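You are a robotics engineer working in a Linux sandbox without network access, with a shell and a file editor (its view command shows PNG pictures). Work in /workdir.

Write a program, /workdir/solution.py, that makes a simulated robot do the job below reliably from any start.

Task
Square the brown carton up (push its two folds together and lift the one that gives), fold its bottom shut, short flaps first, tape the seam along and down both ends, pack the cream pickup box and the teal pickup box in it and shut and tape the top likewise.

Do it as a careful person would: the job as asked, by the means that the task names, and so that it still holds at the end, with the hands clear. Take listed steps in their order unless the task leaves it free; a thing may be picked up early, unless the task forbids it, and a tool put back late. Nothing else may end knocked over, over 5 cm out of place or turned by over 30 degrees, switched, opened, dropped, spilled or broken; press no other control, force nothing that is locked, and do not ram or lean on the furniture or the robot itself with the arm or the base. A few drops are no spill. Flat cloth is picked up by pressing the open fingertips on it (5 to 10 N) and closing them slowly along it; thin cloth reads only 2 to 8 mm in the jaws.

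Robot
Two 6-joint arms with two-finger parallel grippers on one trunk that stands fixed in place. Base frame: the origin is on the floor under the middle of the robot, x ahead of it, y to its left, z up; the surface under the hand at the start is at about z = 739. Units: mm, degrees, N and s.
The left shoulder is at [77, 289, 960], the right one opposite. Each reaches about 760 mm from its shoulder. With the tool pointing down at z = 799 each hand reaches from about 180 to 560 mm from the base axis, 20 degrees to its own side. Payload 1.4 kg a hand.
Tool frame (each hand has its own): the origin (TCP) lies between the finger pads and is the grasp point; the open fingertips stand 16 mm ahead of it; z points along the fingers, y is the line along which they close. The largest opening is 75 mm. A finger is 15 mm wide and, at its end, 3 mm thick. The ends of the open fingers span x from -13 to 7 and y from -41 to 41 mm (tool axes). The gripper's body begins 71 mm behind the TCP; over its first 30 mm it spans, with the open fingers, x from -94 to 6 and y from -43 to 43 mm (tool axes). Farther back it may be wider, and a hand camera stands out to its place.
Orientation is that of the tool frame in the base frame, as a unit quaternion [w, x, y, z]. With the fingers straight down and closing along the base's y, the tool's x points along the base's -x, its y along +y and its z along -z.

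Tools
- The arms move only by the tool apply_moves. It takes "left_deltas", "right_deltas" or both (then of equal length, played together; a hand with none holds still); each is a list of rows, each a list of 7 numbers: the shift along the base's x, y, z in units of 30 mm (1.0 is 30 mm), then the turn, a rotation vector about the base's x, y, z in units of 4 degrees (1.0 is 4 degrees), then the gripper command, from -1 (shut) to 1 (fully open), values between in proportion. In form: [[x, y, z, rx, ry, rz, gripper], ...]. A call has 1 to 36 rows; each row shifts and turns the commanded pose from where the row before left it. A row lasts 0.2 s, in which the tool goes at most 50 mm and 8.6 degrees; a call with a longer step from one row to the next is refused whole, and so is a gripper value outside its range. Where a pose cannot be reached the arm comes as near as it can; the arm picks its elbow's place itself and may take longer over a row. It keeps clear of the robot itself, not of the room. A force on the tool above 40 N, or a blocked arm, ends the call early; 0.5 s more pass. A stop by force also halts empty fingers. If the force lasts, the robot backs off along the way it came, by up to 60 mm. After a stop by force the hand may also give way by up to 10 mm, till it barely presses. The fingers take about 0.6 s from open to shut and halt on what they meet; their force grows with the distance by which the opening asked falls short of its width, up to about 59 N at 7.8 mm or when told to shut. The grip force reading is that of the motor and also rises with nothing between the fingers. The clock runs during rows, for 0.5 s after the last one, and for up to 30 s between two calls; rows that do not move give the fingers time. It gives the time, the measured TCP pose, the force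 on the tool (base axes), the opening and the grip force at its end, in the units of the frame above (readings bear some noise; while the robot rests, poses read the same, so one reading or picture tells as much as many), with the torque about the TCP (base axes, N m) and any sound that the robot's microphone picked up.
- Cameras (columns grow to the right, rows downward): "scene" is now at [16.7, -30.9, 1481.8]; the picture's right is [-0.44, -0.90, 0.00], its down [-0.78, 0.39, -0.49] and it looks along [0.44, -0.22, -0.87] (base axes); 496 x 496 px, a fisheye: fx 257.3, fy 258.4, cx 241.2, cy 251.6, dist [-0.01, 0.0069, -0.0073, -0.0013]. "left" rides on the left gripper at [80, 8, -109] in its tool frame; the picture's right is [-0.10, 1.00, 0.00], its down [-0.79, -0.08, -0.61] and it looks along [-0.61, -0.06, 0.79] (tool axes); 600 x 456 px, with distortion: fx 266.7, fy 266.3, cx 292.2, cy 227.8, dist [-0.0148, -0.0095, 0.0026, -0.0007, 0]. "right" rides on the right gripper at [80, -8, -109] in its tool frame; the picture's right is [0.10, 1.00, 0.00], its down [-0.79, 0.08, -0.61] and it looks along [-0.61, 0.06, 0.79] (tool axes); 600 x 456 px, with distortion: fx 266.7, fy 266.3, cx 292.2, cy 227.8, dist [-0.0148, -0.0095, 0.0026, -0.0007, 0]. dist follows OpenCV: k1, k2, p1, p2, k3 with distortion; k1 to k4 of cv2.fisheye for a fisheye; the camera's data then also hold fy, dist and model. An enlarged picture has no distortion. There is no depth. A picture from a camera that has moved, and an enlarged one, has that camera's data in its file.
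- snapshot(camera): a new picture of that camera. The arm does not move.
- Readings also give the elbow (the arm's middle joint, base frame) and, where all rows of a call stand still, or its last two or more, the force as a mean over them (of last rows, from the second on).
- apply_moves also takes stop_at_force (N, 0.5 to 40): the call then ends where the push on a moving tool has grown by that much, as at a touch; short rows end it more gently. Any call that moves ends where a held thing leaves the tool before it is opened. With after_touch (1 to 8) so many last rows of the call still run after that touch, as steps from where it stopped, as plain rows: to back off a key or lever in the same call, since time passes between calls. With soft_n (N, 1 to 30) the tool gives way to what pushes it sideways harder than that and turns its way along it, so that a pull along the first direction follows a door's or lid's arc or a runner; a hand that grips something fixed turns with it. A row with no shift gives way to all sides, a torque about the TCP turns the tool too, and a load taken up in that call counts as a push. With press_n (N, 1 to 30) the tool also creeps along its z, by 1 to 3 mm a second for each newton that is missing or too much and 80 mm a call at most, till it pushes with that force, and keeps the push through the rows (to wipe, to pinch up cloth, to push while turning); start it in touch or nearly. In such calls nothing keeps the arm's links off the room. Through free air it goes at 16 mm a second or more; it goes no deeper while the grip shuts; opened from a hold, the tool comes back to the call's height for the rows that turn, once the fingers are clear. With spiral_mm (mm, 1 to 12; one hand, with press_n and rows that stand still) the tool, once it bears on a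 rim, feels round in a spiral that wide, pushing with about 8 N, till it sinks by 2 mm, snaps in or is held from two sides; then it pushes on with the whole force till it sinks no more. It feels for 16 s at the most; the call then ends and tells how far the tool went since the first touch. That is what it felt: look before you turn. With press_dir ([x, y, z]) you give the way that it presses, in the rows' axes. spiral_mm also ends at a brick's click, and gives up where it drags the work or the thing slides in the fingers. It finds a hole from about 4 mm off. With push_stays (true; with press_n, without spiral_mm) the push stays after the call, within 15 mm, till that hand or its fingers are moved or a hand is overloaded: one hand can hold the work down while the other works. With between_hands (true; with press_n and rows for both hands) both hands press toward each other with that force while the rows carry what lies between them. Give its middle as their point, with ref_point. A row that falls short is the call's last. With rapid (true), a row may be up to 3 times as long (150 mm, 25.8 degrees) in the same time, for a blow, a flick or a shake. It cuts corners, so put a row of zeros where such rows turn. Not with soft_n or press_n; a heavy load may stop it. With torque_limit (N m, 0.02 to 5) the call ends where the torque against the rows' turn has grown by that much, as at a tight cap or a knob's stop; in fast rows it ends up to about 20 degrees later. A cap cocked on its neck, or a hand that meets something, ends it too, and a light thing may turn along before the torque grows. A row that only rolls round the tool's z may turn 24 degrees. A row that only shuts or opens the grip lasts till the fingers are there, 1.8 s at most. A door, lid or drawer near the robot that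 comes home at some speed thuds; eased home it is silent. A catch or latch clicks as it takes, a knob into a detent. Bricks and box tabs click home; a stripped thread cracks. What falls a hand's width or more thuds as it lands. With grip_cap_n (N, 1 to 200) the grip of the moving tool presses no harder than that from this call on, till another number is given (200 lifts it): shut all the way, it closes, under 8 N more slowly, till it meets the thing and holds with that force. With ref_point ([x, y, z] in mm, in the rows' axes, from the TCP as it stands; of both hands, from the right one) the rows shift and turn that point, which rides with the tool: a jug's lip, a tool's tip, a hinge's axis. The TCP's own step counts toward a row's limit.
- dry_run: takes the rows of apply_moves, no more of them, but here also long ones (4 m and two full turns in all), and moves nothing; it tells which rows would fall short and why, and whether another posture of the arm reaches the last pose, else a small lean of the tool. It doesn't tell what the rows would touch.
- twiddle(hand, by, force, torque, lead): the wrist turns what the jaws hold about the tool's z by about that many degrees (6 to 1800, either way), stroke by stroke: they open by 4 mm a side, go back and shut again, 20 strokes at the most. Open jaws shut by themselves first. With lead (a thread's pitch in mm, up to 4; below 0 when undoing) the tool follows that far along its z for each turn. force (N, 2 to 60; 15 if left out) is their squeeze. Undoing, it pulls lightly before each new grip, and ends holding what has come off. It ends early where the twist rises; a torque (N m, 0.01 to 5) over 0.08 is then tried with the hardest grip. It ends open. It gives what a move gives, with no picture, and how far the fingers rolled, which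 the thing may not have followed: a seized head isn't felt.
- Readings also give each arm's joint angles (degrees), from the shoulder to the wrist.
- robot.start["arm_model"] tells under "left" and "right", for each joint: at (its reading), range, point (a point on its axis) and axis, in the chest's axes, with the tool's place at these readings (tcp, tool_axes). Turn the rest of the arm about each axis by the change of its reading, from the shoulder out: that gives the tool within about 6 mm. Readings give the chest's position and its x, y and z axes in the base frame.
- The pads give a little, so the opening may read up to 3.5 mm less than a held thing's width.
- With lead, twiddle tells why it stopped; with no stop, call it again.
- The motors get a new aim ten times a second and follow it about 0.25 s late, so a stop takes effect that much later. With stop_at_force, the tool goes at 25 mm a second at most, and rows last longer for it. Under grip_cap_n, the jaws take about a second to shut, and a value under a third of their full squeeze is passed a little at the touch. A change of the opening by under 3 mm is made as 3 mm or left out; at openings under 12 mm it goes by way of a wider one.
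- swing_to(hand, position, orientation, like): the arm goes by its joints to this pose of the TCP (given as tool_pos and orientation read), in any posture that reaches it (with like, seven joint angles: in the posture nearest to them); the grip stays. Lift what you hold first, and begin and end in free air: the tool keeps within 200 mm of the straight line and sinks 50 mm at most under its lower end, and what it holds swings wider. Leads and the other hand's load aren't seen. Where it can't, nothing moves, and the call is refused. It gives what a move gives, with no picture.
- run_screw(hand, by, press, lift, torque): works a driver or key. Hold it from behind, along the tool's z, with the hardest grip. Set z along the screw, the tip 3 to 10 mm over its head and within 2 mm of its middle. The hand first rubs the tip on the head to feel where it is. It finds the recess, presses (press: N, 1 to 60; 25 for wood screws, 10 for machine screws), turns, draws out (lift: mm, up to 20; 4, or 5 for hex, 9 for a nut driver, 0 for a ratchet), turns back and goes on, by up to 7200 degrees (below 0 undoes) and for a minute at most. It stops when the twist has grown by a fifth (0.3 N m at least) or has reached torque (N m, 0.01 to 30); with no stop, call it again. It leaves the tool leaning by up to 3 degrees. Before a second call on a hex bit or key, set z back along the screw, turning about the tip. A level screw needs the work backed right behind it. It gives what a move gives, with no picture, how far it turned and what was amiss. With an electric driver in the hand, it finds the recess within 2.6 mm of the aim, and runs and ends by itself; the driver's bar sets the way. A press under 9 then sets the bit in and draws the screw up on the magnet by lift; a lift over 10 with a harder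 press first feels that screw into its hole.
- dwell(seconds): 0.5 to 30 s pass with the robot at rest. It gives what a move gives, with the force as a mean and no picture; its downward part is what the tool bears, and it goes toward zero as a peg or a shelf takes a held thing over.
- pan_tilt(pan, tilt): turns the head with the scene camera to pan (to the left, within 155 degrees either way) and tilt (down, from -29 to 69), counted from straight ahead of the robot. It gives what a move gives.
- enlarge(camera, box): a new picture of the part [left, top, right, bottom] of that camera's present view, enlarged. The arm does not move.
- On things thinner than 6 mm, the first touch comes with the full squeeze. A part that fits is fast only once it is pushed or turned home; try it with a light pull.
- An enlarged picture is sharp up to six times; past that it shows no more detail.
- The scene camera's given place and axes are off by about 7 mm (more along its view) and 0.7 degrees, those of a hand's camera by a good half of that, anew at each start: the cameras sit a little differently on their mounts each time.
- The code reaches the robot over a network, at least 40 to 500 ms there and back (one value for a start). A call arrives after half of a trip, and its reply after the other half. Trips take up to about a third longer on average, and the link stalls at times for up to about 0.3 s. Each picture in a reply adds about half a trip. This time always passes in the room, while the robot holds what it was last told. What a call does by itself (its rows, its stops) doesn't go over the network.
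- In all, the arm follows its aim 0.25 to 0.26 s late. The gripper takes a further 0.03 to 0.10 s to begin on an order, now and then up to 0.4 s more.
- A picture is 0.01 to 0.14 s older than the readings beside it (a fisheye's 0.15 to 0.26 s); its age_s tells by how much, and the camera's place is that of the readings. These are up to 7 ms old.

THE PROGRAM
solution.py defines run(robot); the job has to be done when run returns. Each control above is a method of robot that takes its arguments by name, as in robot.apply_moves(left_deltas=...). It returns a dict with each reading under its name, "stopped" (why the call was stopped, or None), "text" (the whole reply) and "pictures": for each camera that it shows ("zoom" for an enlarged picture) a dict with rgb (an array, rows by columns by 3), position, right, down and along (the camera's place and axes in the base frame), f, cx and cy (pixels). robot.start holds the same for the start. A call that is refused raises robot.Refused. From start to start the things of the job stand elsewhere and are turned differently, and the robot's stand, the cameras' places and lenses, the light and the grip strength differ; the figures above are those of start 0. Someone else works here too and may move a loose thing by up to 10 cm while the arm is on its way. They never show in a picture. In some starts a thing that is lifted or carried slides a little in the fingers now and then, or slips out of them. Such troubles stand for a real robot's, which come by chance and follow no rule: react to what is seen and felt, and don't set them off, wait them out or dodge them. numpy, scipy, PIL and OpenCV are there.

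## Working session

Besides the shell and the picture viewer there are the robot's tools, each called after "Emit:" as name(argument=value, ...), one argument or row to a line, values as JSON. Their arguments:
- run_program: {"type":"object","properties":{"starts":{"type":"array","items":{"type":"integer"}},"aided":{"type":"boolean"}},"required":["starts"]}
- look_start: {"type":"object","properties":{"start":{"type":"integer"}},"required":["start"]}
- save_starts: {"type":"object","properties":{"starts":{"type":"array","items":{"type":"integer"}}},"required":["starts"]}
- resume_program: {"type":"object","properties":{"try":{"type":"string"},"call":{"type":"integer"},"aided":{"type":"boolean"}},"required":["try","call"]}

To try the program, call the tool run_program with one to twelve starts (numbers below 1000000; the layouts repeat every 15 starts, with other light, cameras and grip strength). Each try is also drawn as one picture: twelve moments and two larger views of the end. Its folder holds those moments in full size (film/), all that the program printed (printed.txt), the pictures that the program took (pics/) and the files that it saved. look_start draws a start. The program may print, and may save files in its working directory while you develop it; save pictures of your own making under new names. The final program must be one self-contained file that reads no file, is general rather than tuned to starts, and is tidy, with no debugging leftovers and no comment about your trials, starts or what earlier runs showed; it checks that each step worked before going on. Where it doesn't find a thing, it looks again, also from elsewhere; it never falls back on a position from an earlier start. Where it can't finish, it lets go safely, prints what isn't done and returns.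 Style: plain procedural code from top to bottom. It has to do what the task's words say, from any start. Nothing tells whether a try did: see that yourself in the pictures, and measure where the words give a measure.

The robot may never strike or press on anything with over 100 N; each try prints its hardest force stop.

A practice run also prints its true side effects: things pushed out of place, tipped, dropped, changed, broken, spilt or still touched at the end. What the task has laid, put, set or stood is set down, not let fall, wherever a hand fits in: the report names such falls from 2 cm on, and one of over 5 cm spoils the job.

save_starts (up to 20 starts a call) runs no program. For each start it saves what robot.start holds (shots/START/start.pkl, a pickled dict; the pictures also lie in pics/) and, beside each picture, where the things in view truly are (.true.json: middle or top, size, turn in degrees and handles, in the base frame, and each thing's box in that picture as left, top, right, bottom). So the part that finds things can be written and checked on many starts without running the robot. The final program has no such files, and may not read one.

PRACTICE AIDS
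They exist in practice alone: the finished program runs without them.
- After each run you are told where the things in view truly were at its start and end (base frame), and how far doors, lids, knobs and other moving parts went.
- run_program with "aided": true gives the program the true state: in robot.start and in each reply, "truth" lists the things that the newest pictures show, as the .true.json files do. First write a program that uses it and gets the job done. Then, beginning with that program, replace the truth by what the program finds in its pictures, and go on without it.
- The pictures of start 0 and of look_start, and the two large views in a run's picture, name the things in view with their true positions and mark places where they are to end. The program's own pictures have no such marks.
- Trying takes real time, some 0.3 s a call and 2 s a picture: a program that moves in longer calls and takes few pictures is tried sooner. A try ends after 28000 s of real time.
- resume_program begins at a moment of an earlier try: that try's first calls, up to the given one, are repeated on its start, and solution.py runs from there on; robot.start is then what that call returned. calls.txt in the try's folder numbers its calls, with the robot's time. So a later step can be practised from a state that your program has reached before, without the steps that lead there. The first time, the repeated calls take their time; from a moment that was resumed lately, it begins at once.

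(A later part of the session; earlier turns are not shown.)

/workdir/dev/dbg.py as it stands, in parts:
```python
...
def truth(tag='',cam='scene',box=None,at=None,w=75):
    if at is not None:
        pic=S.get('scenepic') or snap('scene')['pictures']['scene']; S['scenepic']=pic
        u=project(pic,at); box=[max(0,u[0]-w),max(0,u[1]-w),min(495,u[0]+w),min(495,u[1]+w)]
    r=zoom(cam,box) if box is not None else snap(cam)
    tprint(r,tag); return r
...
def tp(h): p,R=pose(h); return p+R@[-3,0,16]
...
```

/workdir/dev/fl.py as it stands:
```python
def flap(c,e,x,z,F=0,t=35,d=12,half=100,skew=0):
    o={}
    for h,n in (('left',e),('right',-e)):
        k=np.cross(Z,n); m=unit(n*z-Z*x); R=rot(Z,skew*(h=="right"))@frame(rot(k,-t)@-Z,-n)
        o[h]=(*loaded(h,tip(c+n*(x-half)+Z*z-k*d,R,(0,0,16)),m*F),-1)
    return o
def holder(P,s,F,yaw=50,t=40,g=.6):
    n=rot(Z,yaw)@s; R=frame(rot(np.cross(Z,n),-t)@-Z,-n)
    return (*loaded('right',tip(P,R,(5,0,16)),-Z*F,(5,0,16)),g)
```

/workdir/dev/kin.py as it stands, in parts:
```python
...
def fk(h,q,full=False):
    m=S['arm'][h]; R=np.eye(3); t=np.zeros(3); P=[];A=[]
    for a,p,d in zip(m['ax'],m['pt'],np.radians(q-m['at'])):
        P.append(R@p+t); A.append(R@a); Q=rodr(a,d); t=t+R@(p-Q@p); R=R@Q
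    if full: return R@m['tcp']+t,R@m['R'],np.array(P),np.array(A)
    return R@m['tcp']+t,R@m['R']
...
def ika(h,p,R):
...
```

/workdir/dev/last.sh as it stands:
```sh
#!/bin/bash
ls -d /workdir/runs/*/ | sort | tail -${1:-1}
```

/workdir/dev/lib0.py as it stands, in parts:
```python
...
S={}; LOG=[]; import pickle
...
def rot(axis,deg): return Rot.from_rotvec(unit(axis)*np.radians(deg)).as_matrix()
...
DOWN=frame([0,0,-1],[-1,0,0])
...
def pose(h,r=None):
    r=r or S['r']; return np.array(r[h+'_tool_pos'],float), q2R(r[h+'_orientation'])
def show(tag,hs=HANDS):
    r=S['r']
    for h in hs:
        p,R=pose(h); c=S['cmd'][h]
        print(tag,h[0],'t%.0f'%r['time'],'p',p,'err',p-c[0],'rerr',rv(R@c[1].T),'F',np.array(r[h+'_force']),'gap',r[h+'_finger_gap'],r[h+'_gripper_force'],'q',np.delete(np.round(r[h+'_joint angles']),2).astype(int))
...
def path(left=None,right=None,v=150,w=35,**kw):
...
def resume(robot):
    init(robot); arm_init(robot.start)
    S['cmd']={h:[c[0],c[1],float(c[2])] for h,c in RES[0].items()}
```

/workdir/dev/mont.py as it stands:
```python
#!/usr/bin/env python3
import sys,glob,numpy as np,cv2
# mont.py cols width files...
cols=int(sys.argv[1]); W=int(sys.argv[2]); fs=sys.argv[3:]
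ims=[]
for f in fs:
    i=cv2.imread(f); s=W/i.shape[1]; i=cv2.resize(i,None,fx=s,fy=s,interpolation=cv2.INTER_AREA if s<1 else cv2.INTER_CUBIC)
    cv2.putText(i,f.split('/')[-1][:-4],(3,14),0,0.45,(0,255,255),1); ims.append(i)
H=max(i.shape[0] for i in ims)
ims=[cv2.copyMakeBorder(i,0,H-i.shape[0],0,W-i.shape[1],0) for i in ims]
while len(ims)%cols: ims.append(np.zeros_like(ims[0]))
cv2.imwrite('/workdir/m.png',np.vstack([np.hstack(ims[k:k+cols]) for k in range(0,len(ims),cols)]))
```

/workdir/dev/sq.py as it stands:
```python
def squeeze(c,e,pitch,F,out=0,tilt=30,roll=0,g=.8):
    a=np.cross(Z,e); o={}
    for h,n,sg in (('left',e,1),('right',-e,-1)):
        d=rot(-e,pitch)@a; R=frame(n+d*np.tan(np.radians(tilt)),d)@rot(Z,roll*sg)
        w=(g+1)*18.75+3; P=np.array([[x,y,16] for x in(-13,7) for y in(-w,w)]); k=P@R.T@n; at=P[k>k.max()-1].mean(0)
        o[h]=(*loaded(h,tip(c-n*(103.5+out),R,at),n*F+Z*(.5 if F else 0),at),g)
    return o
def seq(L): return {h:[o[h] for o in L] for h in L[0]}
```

View /workdir/m.png

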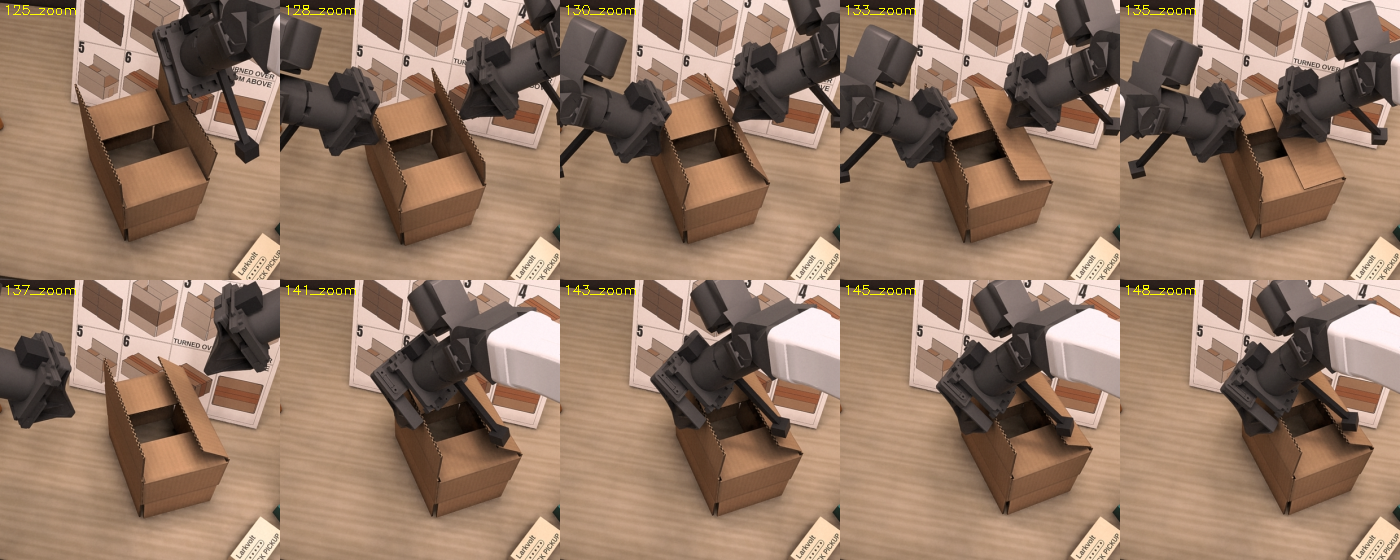

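```bash
cd /workdir/dev
cat >> fl.py <<'E'
def track(T,Fmax=12,v=60):
    o={}
    for h,t in T.items():
        d=ika(h,*S['cmd'][h][:2])[0]-ika(h,*pose(h))[0]; d*=min(1,Fmax/(.01+np.linalg.norm(S['r'][h+'_force'])))
        q=ika(h,*t[:2])[0]; p0,R0=fk(h,q); p1,R1=fk(h,q+d); o[h]=[(t[0]+p1-p0,R1@R0.T@t[1],*t[2:])]
    return path(**o,v=v)
E
cat > e7.py <<'E'
def run(robot):
    resume(robot); zt=738; c=np.array([397,27,899.5]); s=rot(Z,28)@X; a=np.cross(s,Z)
    k=dict(t=52,d=0,half=72,skew=-28)
    path(**seq([flap(c,a,-35,95,**k),flap(c,a,-25,55,**k)]))
    for i,w in enumerate(((-5,57),(5,57),(12,57),(20,56),(28,53),(36,48),(43,41),(48,32),(52,22),(54,12),(54,4))):
        track(flap(c,a,*w,**k))
        if i%2==0: print(tp('left'),S['r']['left_force'],tp('right'),S['r']['right_force']); truth(w,at=c,w=80)
    robot.dwell(seconds=15)
    path(**seq([flap(c,a,*w,**k) for w in ((48,30),(30,70),(-35,95))]),v=60); truth('rel',at=c,w=80)
    P=c+s*40+Z*2
    path(left=[([300,330,1000],DOWN)],right=[holder(P+Z*70,s,0,30,g=1)])
    for w in (holder(P+Z*20,s,4,30,g=1),holder(P+Z*8,s,8,40,g=.8),holder(P,s,12),holder(P,s,16)):
        path(right=[w],v=40); show('',['right']); truth('',at=c,w=80)
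E
sed -n 96,102p ../runs/030_start7/calls.txt | tr '\n' ';'; python3 res.py 030 100; ./mk.sh _res.py lib0.py kin.py cam.py dbg.py sq.py fl.py e7.py; python3 fake.py
```

```text
96 130.0 s apply_moves;97 135.1 s apply_moves;98 137.1 s apply_moves;99 137.2 s snapshot;100 137.3 s enlarge;101 140.7 s apply_moves;102 142.2 s apply_moves;/workdir/runs/030_start7 137.3 137.1
fake ok
```

Emit:
resume_program(
  try="030_start7",
  call=100,
  aided=true,
)

```text
start 7: the program ran to its end; ended at 181 s after 31 calls; force stops 0; side effects: carton left bottom is still touched; carton back bottom is still touched; carton front bottom is still touched; picture: runs/031_start7/film.png
truly, at the start (base frame, mm): cream pickup box middle [253.0, -195.0, 755.0], turned -36.0 degrees; brown carton inside top [299.0, 141.0, 811.0], turned -77.0 degrees; teal pickup box middle [374.0, -220.0, 755.0], turned -57.0 degrees; brown carton left wall middle [331.0, 179.0, 746.0], turned to 2.0 degrees (shut 90.0, open 0.0); brown carton left bottom flap middle [255.0, 162.0, 746.0], turned to 0.0 degrees (shut 90.0, open 0.0); brown carton front bottom flap middle [258.0, 132.0, 740.0], turned to 0.0 degrees (shut 90.0, open 0.0); brown carton left top flap middle [406.0, 197.0, 746.0], turned to 0.0 degrees (shut 90.0, open 0.0); brown carton front top flap middle [417.0, 168.0, 740.0], turned to 0.0 degrees (shut 90.0, open 0.0); brown carton back wall middle [369.0, 14.0, 748.0], turned to 178.0 degrees (shut 90.0, open 0.0); brown carton back bottom flap middle [290.0, -5.0, 748.0], turned to 0.0 degrees (shut 90.0, open 0.0); brown carton back top flap middle [449.0, 32.0, 748.0], turned to 0.0 degrees (shut 90.0, open 0.0); carton leaflet middle [648.0,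 -24.0, 871.0], turned -101.0 degrees; red tape gun middle [413.0, 458.0, 767.0], turned -29.0 degrees; green jack plug middle [481.0, -459.0, 780.0], turned -93.0 degrees
truly, at the end (base frame, mm): brown carton middle [394.0, 13.0, 854.0], turned -148.0 degrees; cream pickup box middle [253.0, -195.0, 755.0], turned -36.0 degrees; brown carton inside top [433.0, -47.0, 894.0], turned -148.0 degrees; teal pickup box middle [336.0, -289.0, 755.0], turned -56.0 degrees; brown carton front bottom flap middle [399.0, 6.0, 935.0], turned to 13.5 degrees (shut 90.0, open 0.0); brown carton left bottom flap middle [485.0, -12.0, 890.0], turned to 99.5 degrees (shut 90.0, open 0.0); brown carton right bottom flap middle [375.0, -86.0, 895.0], turned to 92.0 degrees (shut 90.0, open 0.0); brown carton back bottom flap middle [453.0, -92.0, 927.0], turned to 41.4 degrees (shut 90.0, open 0.0); brown carton left wall middle [516.0, 5.0, 854.0], turned to 87.2 degrees (shut 90.0, open 0.0); brown carton front top flap middle [394.0, 13.0, 773.0], turned to -0.2 degrees (shut 90.0, open 0.0); brown carton right wall middle [344.0, -104.0, 854.0], turned to 87.2 degrees (shut 90.0, open 0.0); brown carton back wall middle [466.0, -112.0, 854.0], turned to 92.8 degrees (shut 90.0, open 0.0); brown carton left top flap middle [514.0, 4.0, 777.0], turned to 2.7 degrees (shut 90.0, open 0.0); brown carton right top flap middle [344.0, -104.0, 777.0], turned to -0.0 degrees (shut 90.0, open 0.0); brown carton back top flap middle [464.0, -109.0, 773.0], turned to 4.3 degrees (shut 90.0, open 0.0); carton leaflet middle [651.0, -24.0, 871.0], turned -100.0 degrees
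truly, parts that move: brown carton left wall turns from 90 (shut) to 0 (open) degrees: 2 at the start, 2 to 87.6 on the way, 87.2 at the end; brown carton left bottom flap turns from 90 (shut) to 0 (open) degrees: 0 at the start, 0 to 99.5 on the way, 99.5 at the end; brown carton front bottom flap turns from 90 (shut) to 0 (open) degrees: 0 at the start, -1.4 to 36.8 on the way, 13.5 at the end; brown carton left top flap turns from 90 (shut) to 0 (open) degrees: 0 at the start, 0 to 2.7 on the way, 2.7 at the end; brown carton front top flap turns from 90 (shut) to 0 (open) degrees: 0 at the start, -1.4 to 0.4 on the way, -0.2 at the end; brown carton back wall turns from 90 (shut) to 0 (open) degrees: 178 at the start, 92.4 to 178 on the way, 92.8 at the end; brown carton back bottom flap turns from 90 (shut) to 0 (open) degrees: 0 at the start, -1.5 to 57.9 on the way, 41.4 at the end; brown carton back top flap turns from 90 (shut) to 0 (open) degrees: 0 at the start, 0 to 10.9 on the way, 4.3 at the end
[353.6  93.1 950. ] [-1.4, 0.7, 0.2] [430.1 -37.6 949. ] [2.2, -0.3, -0.4]
  T (-5, 57) bbf=-0.7 btf=1.2 bw=92.8 fbf=-1.4 ftf=0.4 lbf=93.0 ltf=0.8 lw=87.2 rbf=92.1 rw=87.2 C [366.0, 92.0, 854.0] yaw -152.0 tilt 90
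[368.6  84.5 955.6] [-2.4, 3.4, -0.5] [432.8 -28.5 960.8] [4.4, -1.8, 0.8]
  T (12, 57) bbf=6.7 btf=1.2 bw=92.8 fbf=5.7 ftf=0.4 lbf=93.0 ltf=0.8 lw=87.2 rbf=92.1 rw=87.2 C [370.0, 92.0, 854.0] yaw -154.0 tilt 90
[373.9  71.1 949.9] [-4.1, 6.7, 0.5] [423.4 -14.5 957.9] [2.1, -5.4, 0.5]
  T (28, 53) bbf=28.6 btf=1.2 bw=92.8 fbf=12.2 ftf=-0.5 lbf=93.0 ltf=0.8 lw=87.2 rbf=92.1 rw=87.2 C [373.0, 83.0, 854.0] yaw -154.0 tilt 89
[387.6  48.6 950.2] [-3.0, 6.0, 2.2] [409.5   5.8 944.9] [3.8, -4.6, 3.1]
  T (43, 41) bbf=57.9 btf=1.1 bw=92.6 fbf=36.8 lbf=93.0 ltf=0.8 lw=87.4 rbf=92.1 rw=87.4 C [375.0, 79.0, 854.0] yaw -156.0 tilt 90
[386.1  35.3 928.2] [0.1, 0.5, 0.1] [400.2  18.4 930.8] [-0.5, 0.5, 0.4]
  T (52, 22) bbf=28.1 btf=1.4 bw=92.7 fbf=15.3 ftf=-1.2 lbf=92.9 ltf=0.8 lw=87.3 rbf=92.1 rw=87.3 C [393.0, 40.0, 854.0] yaw -158.0 tilt 90
[389.   42.1 905.2] [1.0, 0.0, 0.8] [406.4  15.2 913.4] [-0.8, 0.9, 3.9]
  T (54, 4) bbf=35.1 btf=1.8 bw=92.7 fbf=15.3 ftf=-1.0 lbf=92.9 ltf=0.8 lw=87.3 rbf=92.1 rw=87.3 C [394.0, 36.0, 858.0] yaw -158.0 tilt 92
  T rel bbf=28.6 btf=1.6 bw=92.8 fbf=15.3 ftf=-0.6 lbf=92.9 ltf=0.8 lw=87.2 rbf=92.0 rw=87.2 C [393.0, 40.0, 854.0] yaw -158.0 tilt 90
 r t177 p [419.7  31.  926.8] err [ 2.6  2.2 13.2] rerr [ 0.8 -0.7  0.1] F [-0.4  1.   3.8] gap 75.1 0.0 q [ 40  27  87  31  79 -14]
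  T  bbf=29.0 btf=1.6 bw=92.8 fbf=15.3 ftf=-0.6 lbf=92.9 ltf=0.8 lw=87.2 rbf=92.0 rw=87.2 C [393.0, 40.0, 855.0] yaw -158.0 tilt 90
 r t178 p [406.5  23.9 908.9] err [-0.2  7.8 27.2] rerr [ 1.6 -1.7 -1.5] F [-3.3  0.7  7.8] gap 68.1 0.5 q [ 39  29  87  35  74 -21]
  T  bbf=40.9 btf=10.9 bw=92.8 fbf=14.6 ftf=-0.6 lbf=98.5 ltf=0.8 lw=87.2 rbf=92.0 rw=87.2 C [394.0, 20.0, 854.0] yaw -154.0 tilt 90
 r t180 p [406.1  18.2 906.1] err [ 7.5 13.9 48.8] rerr [ 3.6 -3.1 -3.9] F [-5.2 -2.6 14.6] gap 60.3 0.8 q [ 38  31  84  40  69 -29]
  T  bbf=41.8 btf=4.3 bw=92.8 fbf=13.2 lbf=99.3 ltf=2.7 lw=87.2 rbf=92.0 rw=87.2 C [394.0, 13.0, 854.0] yaw -148.0 tilt 90
 r t181 p [405.7  17.4 904.9] err [19.5 26.  64.4] rerr [ 6.6 -6.  -3.4] F [-2.8 -0.5 19.2] gap 60.3 1.3 q [ 38  32  83  41  69 -29]
  T  bbf=41.4 btf=4.3 bw=92.8 fbf=13.5 lbf=99.5 ltf=2.7 lw=87.2 rbf=92.0 rw=87.2 C [394.0, 13.0, 854.0] yaw -148.0 tilt 90
```

```bash
cd /workdir; python3 dev/mont.py 5 280 $(ls $(dev/last.sh)/pics/*zoom.png | tail -10); tail -1 $(dev/last.sh)/calls.txt
```

```text
131 181.3 s enlarge
```

View /workdir/m.png

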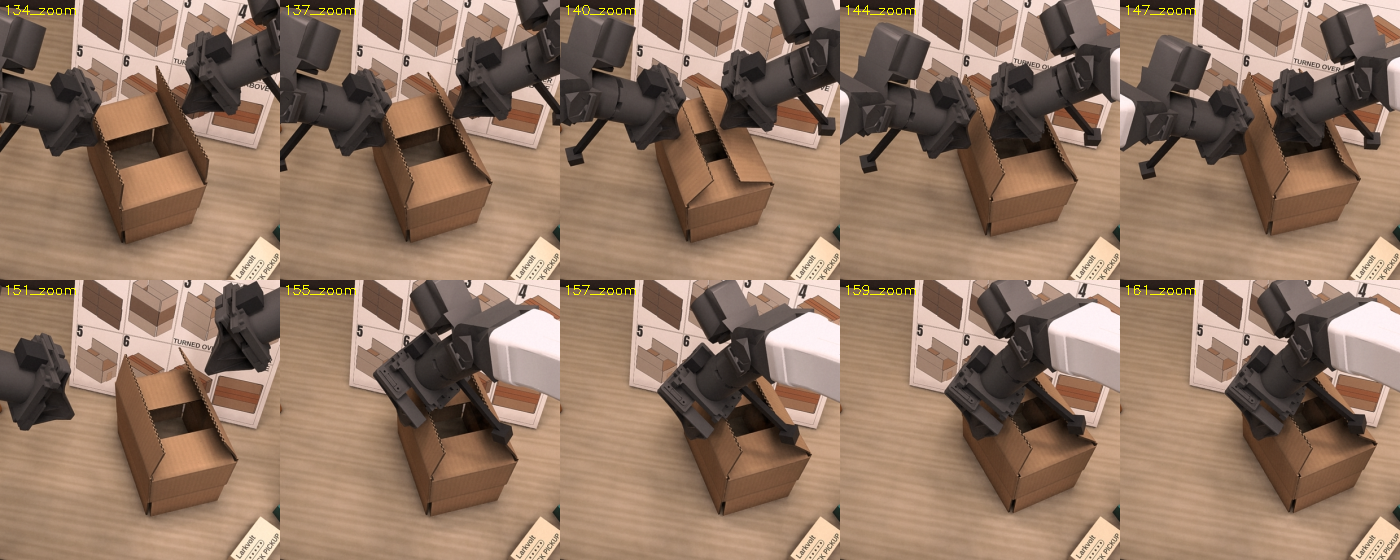

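```bash
cd /workdir; ls; ls dev
```

```text
__pycache__
dev
m.png
pics
runs
shots
solution.py
start0
summ.py
_res.py
cam.py
dbg.py
e1.py
e2.py
e3.py
e4.py
e5.py
e6.py
e7.py
fake.py
fl.py
gun.py
ika.py
kin.py
last.sh
lg.py
lib0.py
longflaps.py
mk.sh
mont.py
off.py
res.py
scan.py
scan2.py
shortflaps.py
sq.py
standup.py
t1.py
```

```bash
cd /workdir/dev; cat mk.sh lib0.py kin.py cam.py dbg.py
```

```text
#!/bin/bash
cd /workdir/dev; cat "$@" > ../solution.py; python3 -m py_compile ../solution.py
import numpy as np, cv2
from scipy.spatial.transform import Rotation as Rot
np.set_printoptions(precision=1, suppress=True, linewidth=200)
HANDS=('left','right')
S={}; LOG=[]; import pickle
def unit(v):
    v=np.asarray(v,float); return v/np.linalg.norm(v)
def q2R(q): return Rot.from_quat([q[1],q[2],q[3],q[0]]).as_matrix()
def R2q(R):
    q=Rot.from_matrix(R).as_quat(); return [float(q[3]),float(q[0]),float(q[1]),float(q[2])]
def rot(axis,deg): return Rot.from_rotvec(unit(axis)*np.radians(deg)).as_matrix()
def rv(R): return np.degrees(Rot.from_matrix(R).as_rotvec())
def frv(v): return Rot.from_rotvec(np.radians(v)).as_matrix()
def frame(z,x):
    z=unit(z); x=np.asarray(x,float); x=unit(x-z*(x@z)); return np.column_stack([x,np.cross(z,x),z])
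DOWN=frame([0,0,-1],[-1,0,0])
X,Y,Z=np.eye(3)
def init(robot):
    S['robot']=robot; S['r']=robot.start
    S['cmd']={h:[*pose(h), robot.start[h+'_finger_gap']/37.5-1] for h in HANDS}
    for h in HANDS:
        S['cmd'][h][2]=min(1,S['cmd'][h][2])
        if robot.start[h+'_gripper_force']>5: S['cmd'][h][2]=-1
def pose(h,r=None):
    r=r or S['r']; return np.array(r[h+'_tool_pos'],float), q2R(r[h+'_orientation'])
def show(tag,hs=HANDS):
    r=S['r']
    for h in hs:
        p,R=pose(h); c=S['cmd'][h]
        print(tag,h[0],'t%.0f'%r['time'],'p',p,'err',p-c[0],'rerr',rv(R@c[1].T),'F',np.array(r[h+'_force']),'gap',r[h+'_finger_gap'],r[h+'_gripper_force'],'q',np.delete(np.round(r[h+'_joint angles']),2).astype(int))
def go(left=None,right=None,v=150,w=35,n=None,hold=0,**kw):
    T={h:t for h,t in (('left',left),('right',right)) if t is not None}
    N=1; D={}
    for h,t in T.items():
        c=S['cmd'][h]; t=list(t)+[None]*(3-len(t))
        p=c[0] if t[0] is None else np.array(t[0],float); R=c[1] if t[1] is None else t[1]; g=c[2] if t[2] is None else t[2]
        D[h]=(p-c[0],rv(R@c[1].T),g)
        N=max(N,int(np.ceil(np.linalg.norm(D[h][0])/(v*.2))),int(np.ceil(np.linalg.norm(D[h][1])/(w*.2))))
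    N=max(N,n or 1)
    rows={h:[[*(d[0]/N/30),*(d[1]/N/4),d[2]]]*N+[[0,0,0,0,0,0,d[2]]]*hold for h,d in D.items()}
    return play(rows,**kw)
def play(rows,**kw):
    N=len(next(iter(rows.values())))
    for i in range(0,N,36):
        a={h+'_deltas':[[float(x) for x in r] for r in rows[h][i:i+36]] for h in rows}
        r=S['robot'].apply_moves(**a,**kw); S['r']=r
        for h in rows:
            c=S['cmd'][h]
            for row in rows[h][i:i+36]:
                c[0]=c[0]+np.array(row[:3])*30; c[1]=frv(np.array(row[3:6])*4)@c[1]; c[2]=row[6]
            if r['stopped']: c[0],c[1]=pose(h)
        LOG.append(({h:[np.array(x) for x in S['cmd'][h]] for h in HANDS},{k:v for k,v in r.items() if k not in('pictures','truth')}))
        pickle.dump(LOG,open('log.pkl','wb'))
        if r['stopped']:
            if 'as much as was asked' not in r['stopped']: print('STOP',r['stopped'][:200])
            break
    return r
def snap(c): return S['robot'].snapshot(camera=c)
def zoom(c,box): return S['robot'].enlarge(camera=c,box=[int(b) for b in box])
def path(left=None,right=None,v=150,w=35,**kw):
    T={h:t for h,t in (('left',left),('right',right)) if t is not None}
    cur={h:list(S['cmd'][h]) for h in T}; rows={h:[] for h in T}; qs={h:joints(h) for h in T}; worst=(99,)
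    for i in range(len(next(iter(T.values())))):
        N=1; D={}
        for h in T:
            c=cur[h]; t=[c[k] if k>=len(T[h][i]) or T[h][i][k] is None else T[h][i][k] for k in range(3)]
            D[h]=(np.array(t[0],float)-c[0],rv(t[1]@c[1].T),t[2]); cur[h]=t
            for s in (.5,1):
                qs[h],m=ik(h,c[0]+s*D[h][0],frv(s*D[h][1])@c[1],qs[h])
                if m<worst[0]: worst=(m,h,i,qs[h])
            N=max(N,int(np.ceil(np.linalg.norm(D[h][0])/(v*.2))),int(np.ceil(np.linalg.norm(D[h][1])/(w*.2))))
        for h,d in D.items(): rows[h]+=[[*(d[0]/N/30),*(d[1]/N/4),d[2]]]*N
    if worst[0]<2: print('!!! reach',worst)
    r=play(rows,**kw)
    for l in r['text'].split('\n'):
        if 'short' in l or 'sound' in l or 'heard' in l: print('  !!',l[:160])
    return r
def resume(robot):
    init(robot); arm_init(robot.start)
    S['cmd']={h:[c[0],c[1],float(c[2])] for h,c in RES[0].items()}
def arm_init(start):
    S['arm']={}
    o=np.array(start['chest position'],float); A=np.array(start['chest axes'],float).T
    for h in HANDS:
        m=start['arm_model'][h]; k=[i for i,a in enumerate(m['axis']) if np.linalg.norm(a)>.5]
        U,_,Vt=np.linalg.svd(A@np.array(m['tool_axes'],float).T)
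        S['arm'][h]=dict(k=k,at=np.array(m['at'])[k],lo=np.array(m['range'])[k,0],hi=np.array(m['range'])[k,1],
            pt=np.array(m['point'])[k]@A.T+o,ax=np.array([unit(A@m['axis'][i]) for i in k]),tcp=A@m['tcp']+o,R=U@Vt)
def rodr(a,t):
    K=np.array([[0,-a[2],a[1]],[a[2],0,-a[0]],[-a[1],a[0],0]])
    return np.eye(3)+np.sin(t)*K+(1-np.cos(t))*(K@K)
def fk(h,q,full=False):
    m=S['arm'][h]; R=np.eye(3); t=np.zeros(3); P=[];A=[]
    for a,p,d in zip(m['ax'],m['pt'],np.radians(q-m['at'])):
        P.append(R@p+t); A.append(R@a); Q=rodr(a,d); t=t+R@(p-Q@p); R=R@Q
    if full: return R@m['tcp']+t,R@m['R'],np.array(P),np.array(A)
    return R@m['tcp']+t,R@m['R']
def joints(h,r=None):
    return np.array((r or S['r'])[h+'_joint angles'],float)[S['arm'][h]['k']]
def ik(h,p,R,q0=None,it=60):
    m=S['arm'][h]; q=np.array([15,35,70,50,90,0.]) if q0 is None else np.array(q0,float)
    for i in range(it):
        t,Rt,P,A=fk(h,q,True)
        e=np.r_[p-t,200*Rot.from_matrix(R@Rt.T).as_rotvec()]
        n=np.linalg.norm(e)
        if n<.2: break
        J=np.vstack([np.cross(A,t-P).T,200*A.T])
        d=np.degrees(np.linalg.solve(J.T@J+(20+n)*np.eye(6),J.T@e))
        q=q+d*min(1,25/np.abs(d).max())
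        q[5]=(q[5]+180)%360-180
        q[2]=max(q[2],14.5)
    return q,min(np.min(q-m['lo']),np.min(m['hi']-q),q[2]-16)-(n if n>1 else 0)
STIFF=np.array([80,80,80,10,10,10.])
def loaded(h,pR,F,at=(-3,0,14),more=()):
    p,R=pR[:2]; q,m=ik(h,p,R,joints(h)); t,_,P,A=fk(h,q,True)
    tau=sum(np.cross(A,p+R@a-P)@f/1000 for f,a in [(F,at),*more])
    return fk(h,q+np.degrees(tau/STIFF))
def ika(h,p,R):
    sg=1 if h=='left' else -1
    w=p+R@[-44,0,-166.3]-[60,300*sg,960]; az=np.arctan2(w[1],w[0]); M=rodr(Z,-az)@R; z=M[:,2]
    q6=np.arcsin(np.clip(z[1],-1,1)); ph=np.arctan2(-z[2],z[0])
    N=(rodr(Y,ph)@rodr(Z,q6)).T@M; q7=np.arctan2(N[1,0],-N[2,0])
    r=np.hypot(w[0],w[1])-20-74*np.cos(ph); hz=w[2]+74*np.sin(ph); d=np.hypot(r,hz); a,b=264,252.24
    over=max(0,d-a-b+1); d-=over
    q2=np.arctan2(r,hz)-np.arccos(np.clip((a*a+d*d-b*b)/(2*a*d),-1,1)); q4=np.pi-np.arccos(np.clip((a*a+b*b-d*d)/(2*a*b),-1,1))+np.arctan2(60,245)
    q=np.degrees([-az*sg,q2,q4,ph+np.pi/2-q2-q4,np.pi/2+q6*sg,-q7*sg]); q[3]=(q[3]+180)%360-180; m=S['arm'][h]
    return q,(-over if over else min(np.min(q-m['lo']),np.min(m['hi']-q)))
def ik(h,p,R,q0=None): return ika(h,np.array(p,float),R)
def project(pic,P):
    P=np.asarray(P,float); d=P-pic['position']
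    x,y,z=d@pic['right'],d@pic['down'],d@pic['along']
    if pic.get('model')=='fisheye':
        r=np.hypot(x,y)+1e-9; t=np.arctan2(r,z); k=pic['dist']
        s=t*(1+k[0]*t**2+k[1]*t**4+k[2]*t**6+k[3]*t**8)/r; a,b=x*s,y*s
    else:
        z=np.maximum(z,1e-3); a,b=x/z,y/z
        if pic.get('model')=='radial':
            k1,k2,p1,p2,k3=pic['dist']; r2=np.minimum(a*a+b*b,3); s=1+k1*r2+k2*r2**2+k3*r2**3
            a,b=a*s+2*p1*a*b+p2*(r2+2*a*a),b*s+p1*(r2+2*b*b)+2*p2*a*b
    return np.stack([a*pic['f']+pic['cx'],b*pic.get('fy',pic['f'])+pic['cy']],-1)
def topview(pic,z,x0,x1,y0,y1,res):
    xs=np.arange(x1,x0,-res); ys=np.arange(y1,y0,-res)
    G=np.stack([*np.meshgrid(xs,ys,indexing='ij'),np.full((len(xs),len(ys)),z)],-1)
    uv=project(pic,G).astype(np.float32)
    return cv2.remap(np.ascontiguousarray(pic['rgb']),uv[...,0],uv[...,1],cv2.INTER_LINEAR)
TR={}
def truth(tag='',cam='scene',box=None,at=None,w=75):
    if at is not None:
        pic=S.get('scenepic') or snap('scene')['pictures']['scene']; S['scenepic']=pic
        u=project(pic,at); box=[max(0,u[0]-w),max(0,u[1]-w),min(495,u[0]+w),min(495,u[1]+w)]
    r=zoom(cam,box) if box is not None else snap(cam)
    tprint(r,tag); return r
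def tprint(r,tag):
    t=r.get('truth')
    if t is None: return
    th=t['things'] if isinstance(t,dict) else t
    N={x['name'].replace('brown carton ',''):x for x in th}; TR.update(N)
    s=' '.join('%s=%.1f'%(''.join(w[0] for w in k.split()),v['now']) for k,v in sorted(N.items()) if 'now' in v and abs(v['now'])>.25)
    c=N.get('brown carton')
    print('  T',tag,s,('C %s yaw %s tilt %s'%(c['centre'],c.get('yaw'),c.get('tilt')) if c else ''))
def reach(h,p,R,q=None):
    q,m=ik(h,np.array(p,float),R,q)
    if m<2: print('!!! reach',h,np.array(p),q,m)
    return q
def mv(left=None,right=None,**kw):
    for h,t in (('left',left),('right',right)):
        if t is not None:
            t=list(t)+[None]*(3-len(t)); c=S['cmd'][h]; q=joints(h)
            p=c[0] if t[0] is None else np.array(t[0],float); R=c[1] if t[1] is None else t[1]
            for s in (.5,1): q=reach(h,c[0]+s*(p-c[0]),frv(s*rv(R@c[1].T))@c[1],q)
    r=go(left,right,**kw)
    for l in r['text'].split('\n'):
        if 'short' in l or 'sound' in l or 'heard' in l: print('  !!',l)
    return r
def tip(p,R,off=(-3,0,16)): return np.array(p,float)-R@off,R
def tp(h): p,R=pose(h); return p+R@[-3,0,16]
def lookat(h,cam,target,roll=0):
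    cam=np.array(cam,float); d=unit(np.array(target)-cam); C=rot(d,roll)@frame(d,-Z)
    R=C@rot(Y,37.6+15)
    return cam-R@[80,8 if h=='left' else -8,-109],R
def zat(h,P,w=50):
    p,R=pose(h); sg=1 if h=='left' else -1
    pic=dict(position=p+R@[80,8*sg,-109],right=R@[-.1*sg,1,0],down=R@[-.79,-.08*sg,-.61],along=R@[-.61,-.06*sg,.79],f=266.7,cx=292,cy=228)
    u=np.clip(project(pic,P),[w,w*.76],[599-w,455-w*.76]); return zoom(h,[u[0]-w,u[1]-w*.76,u[0]+w,u[1]+w*.76])
```

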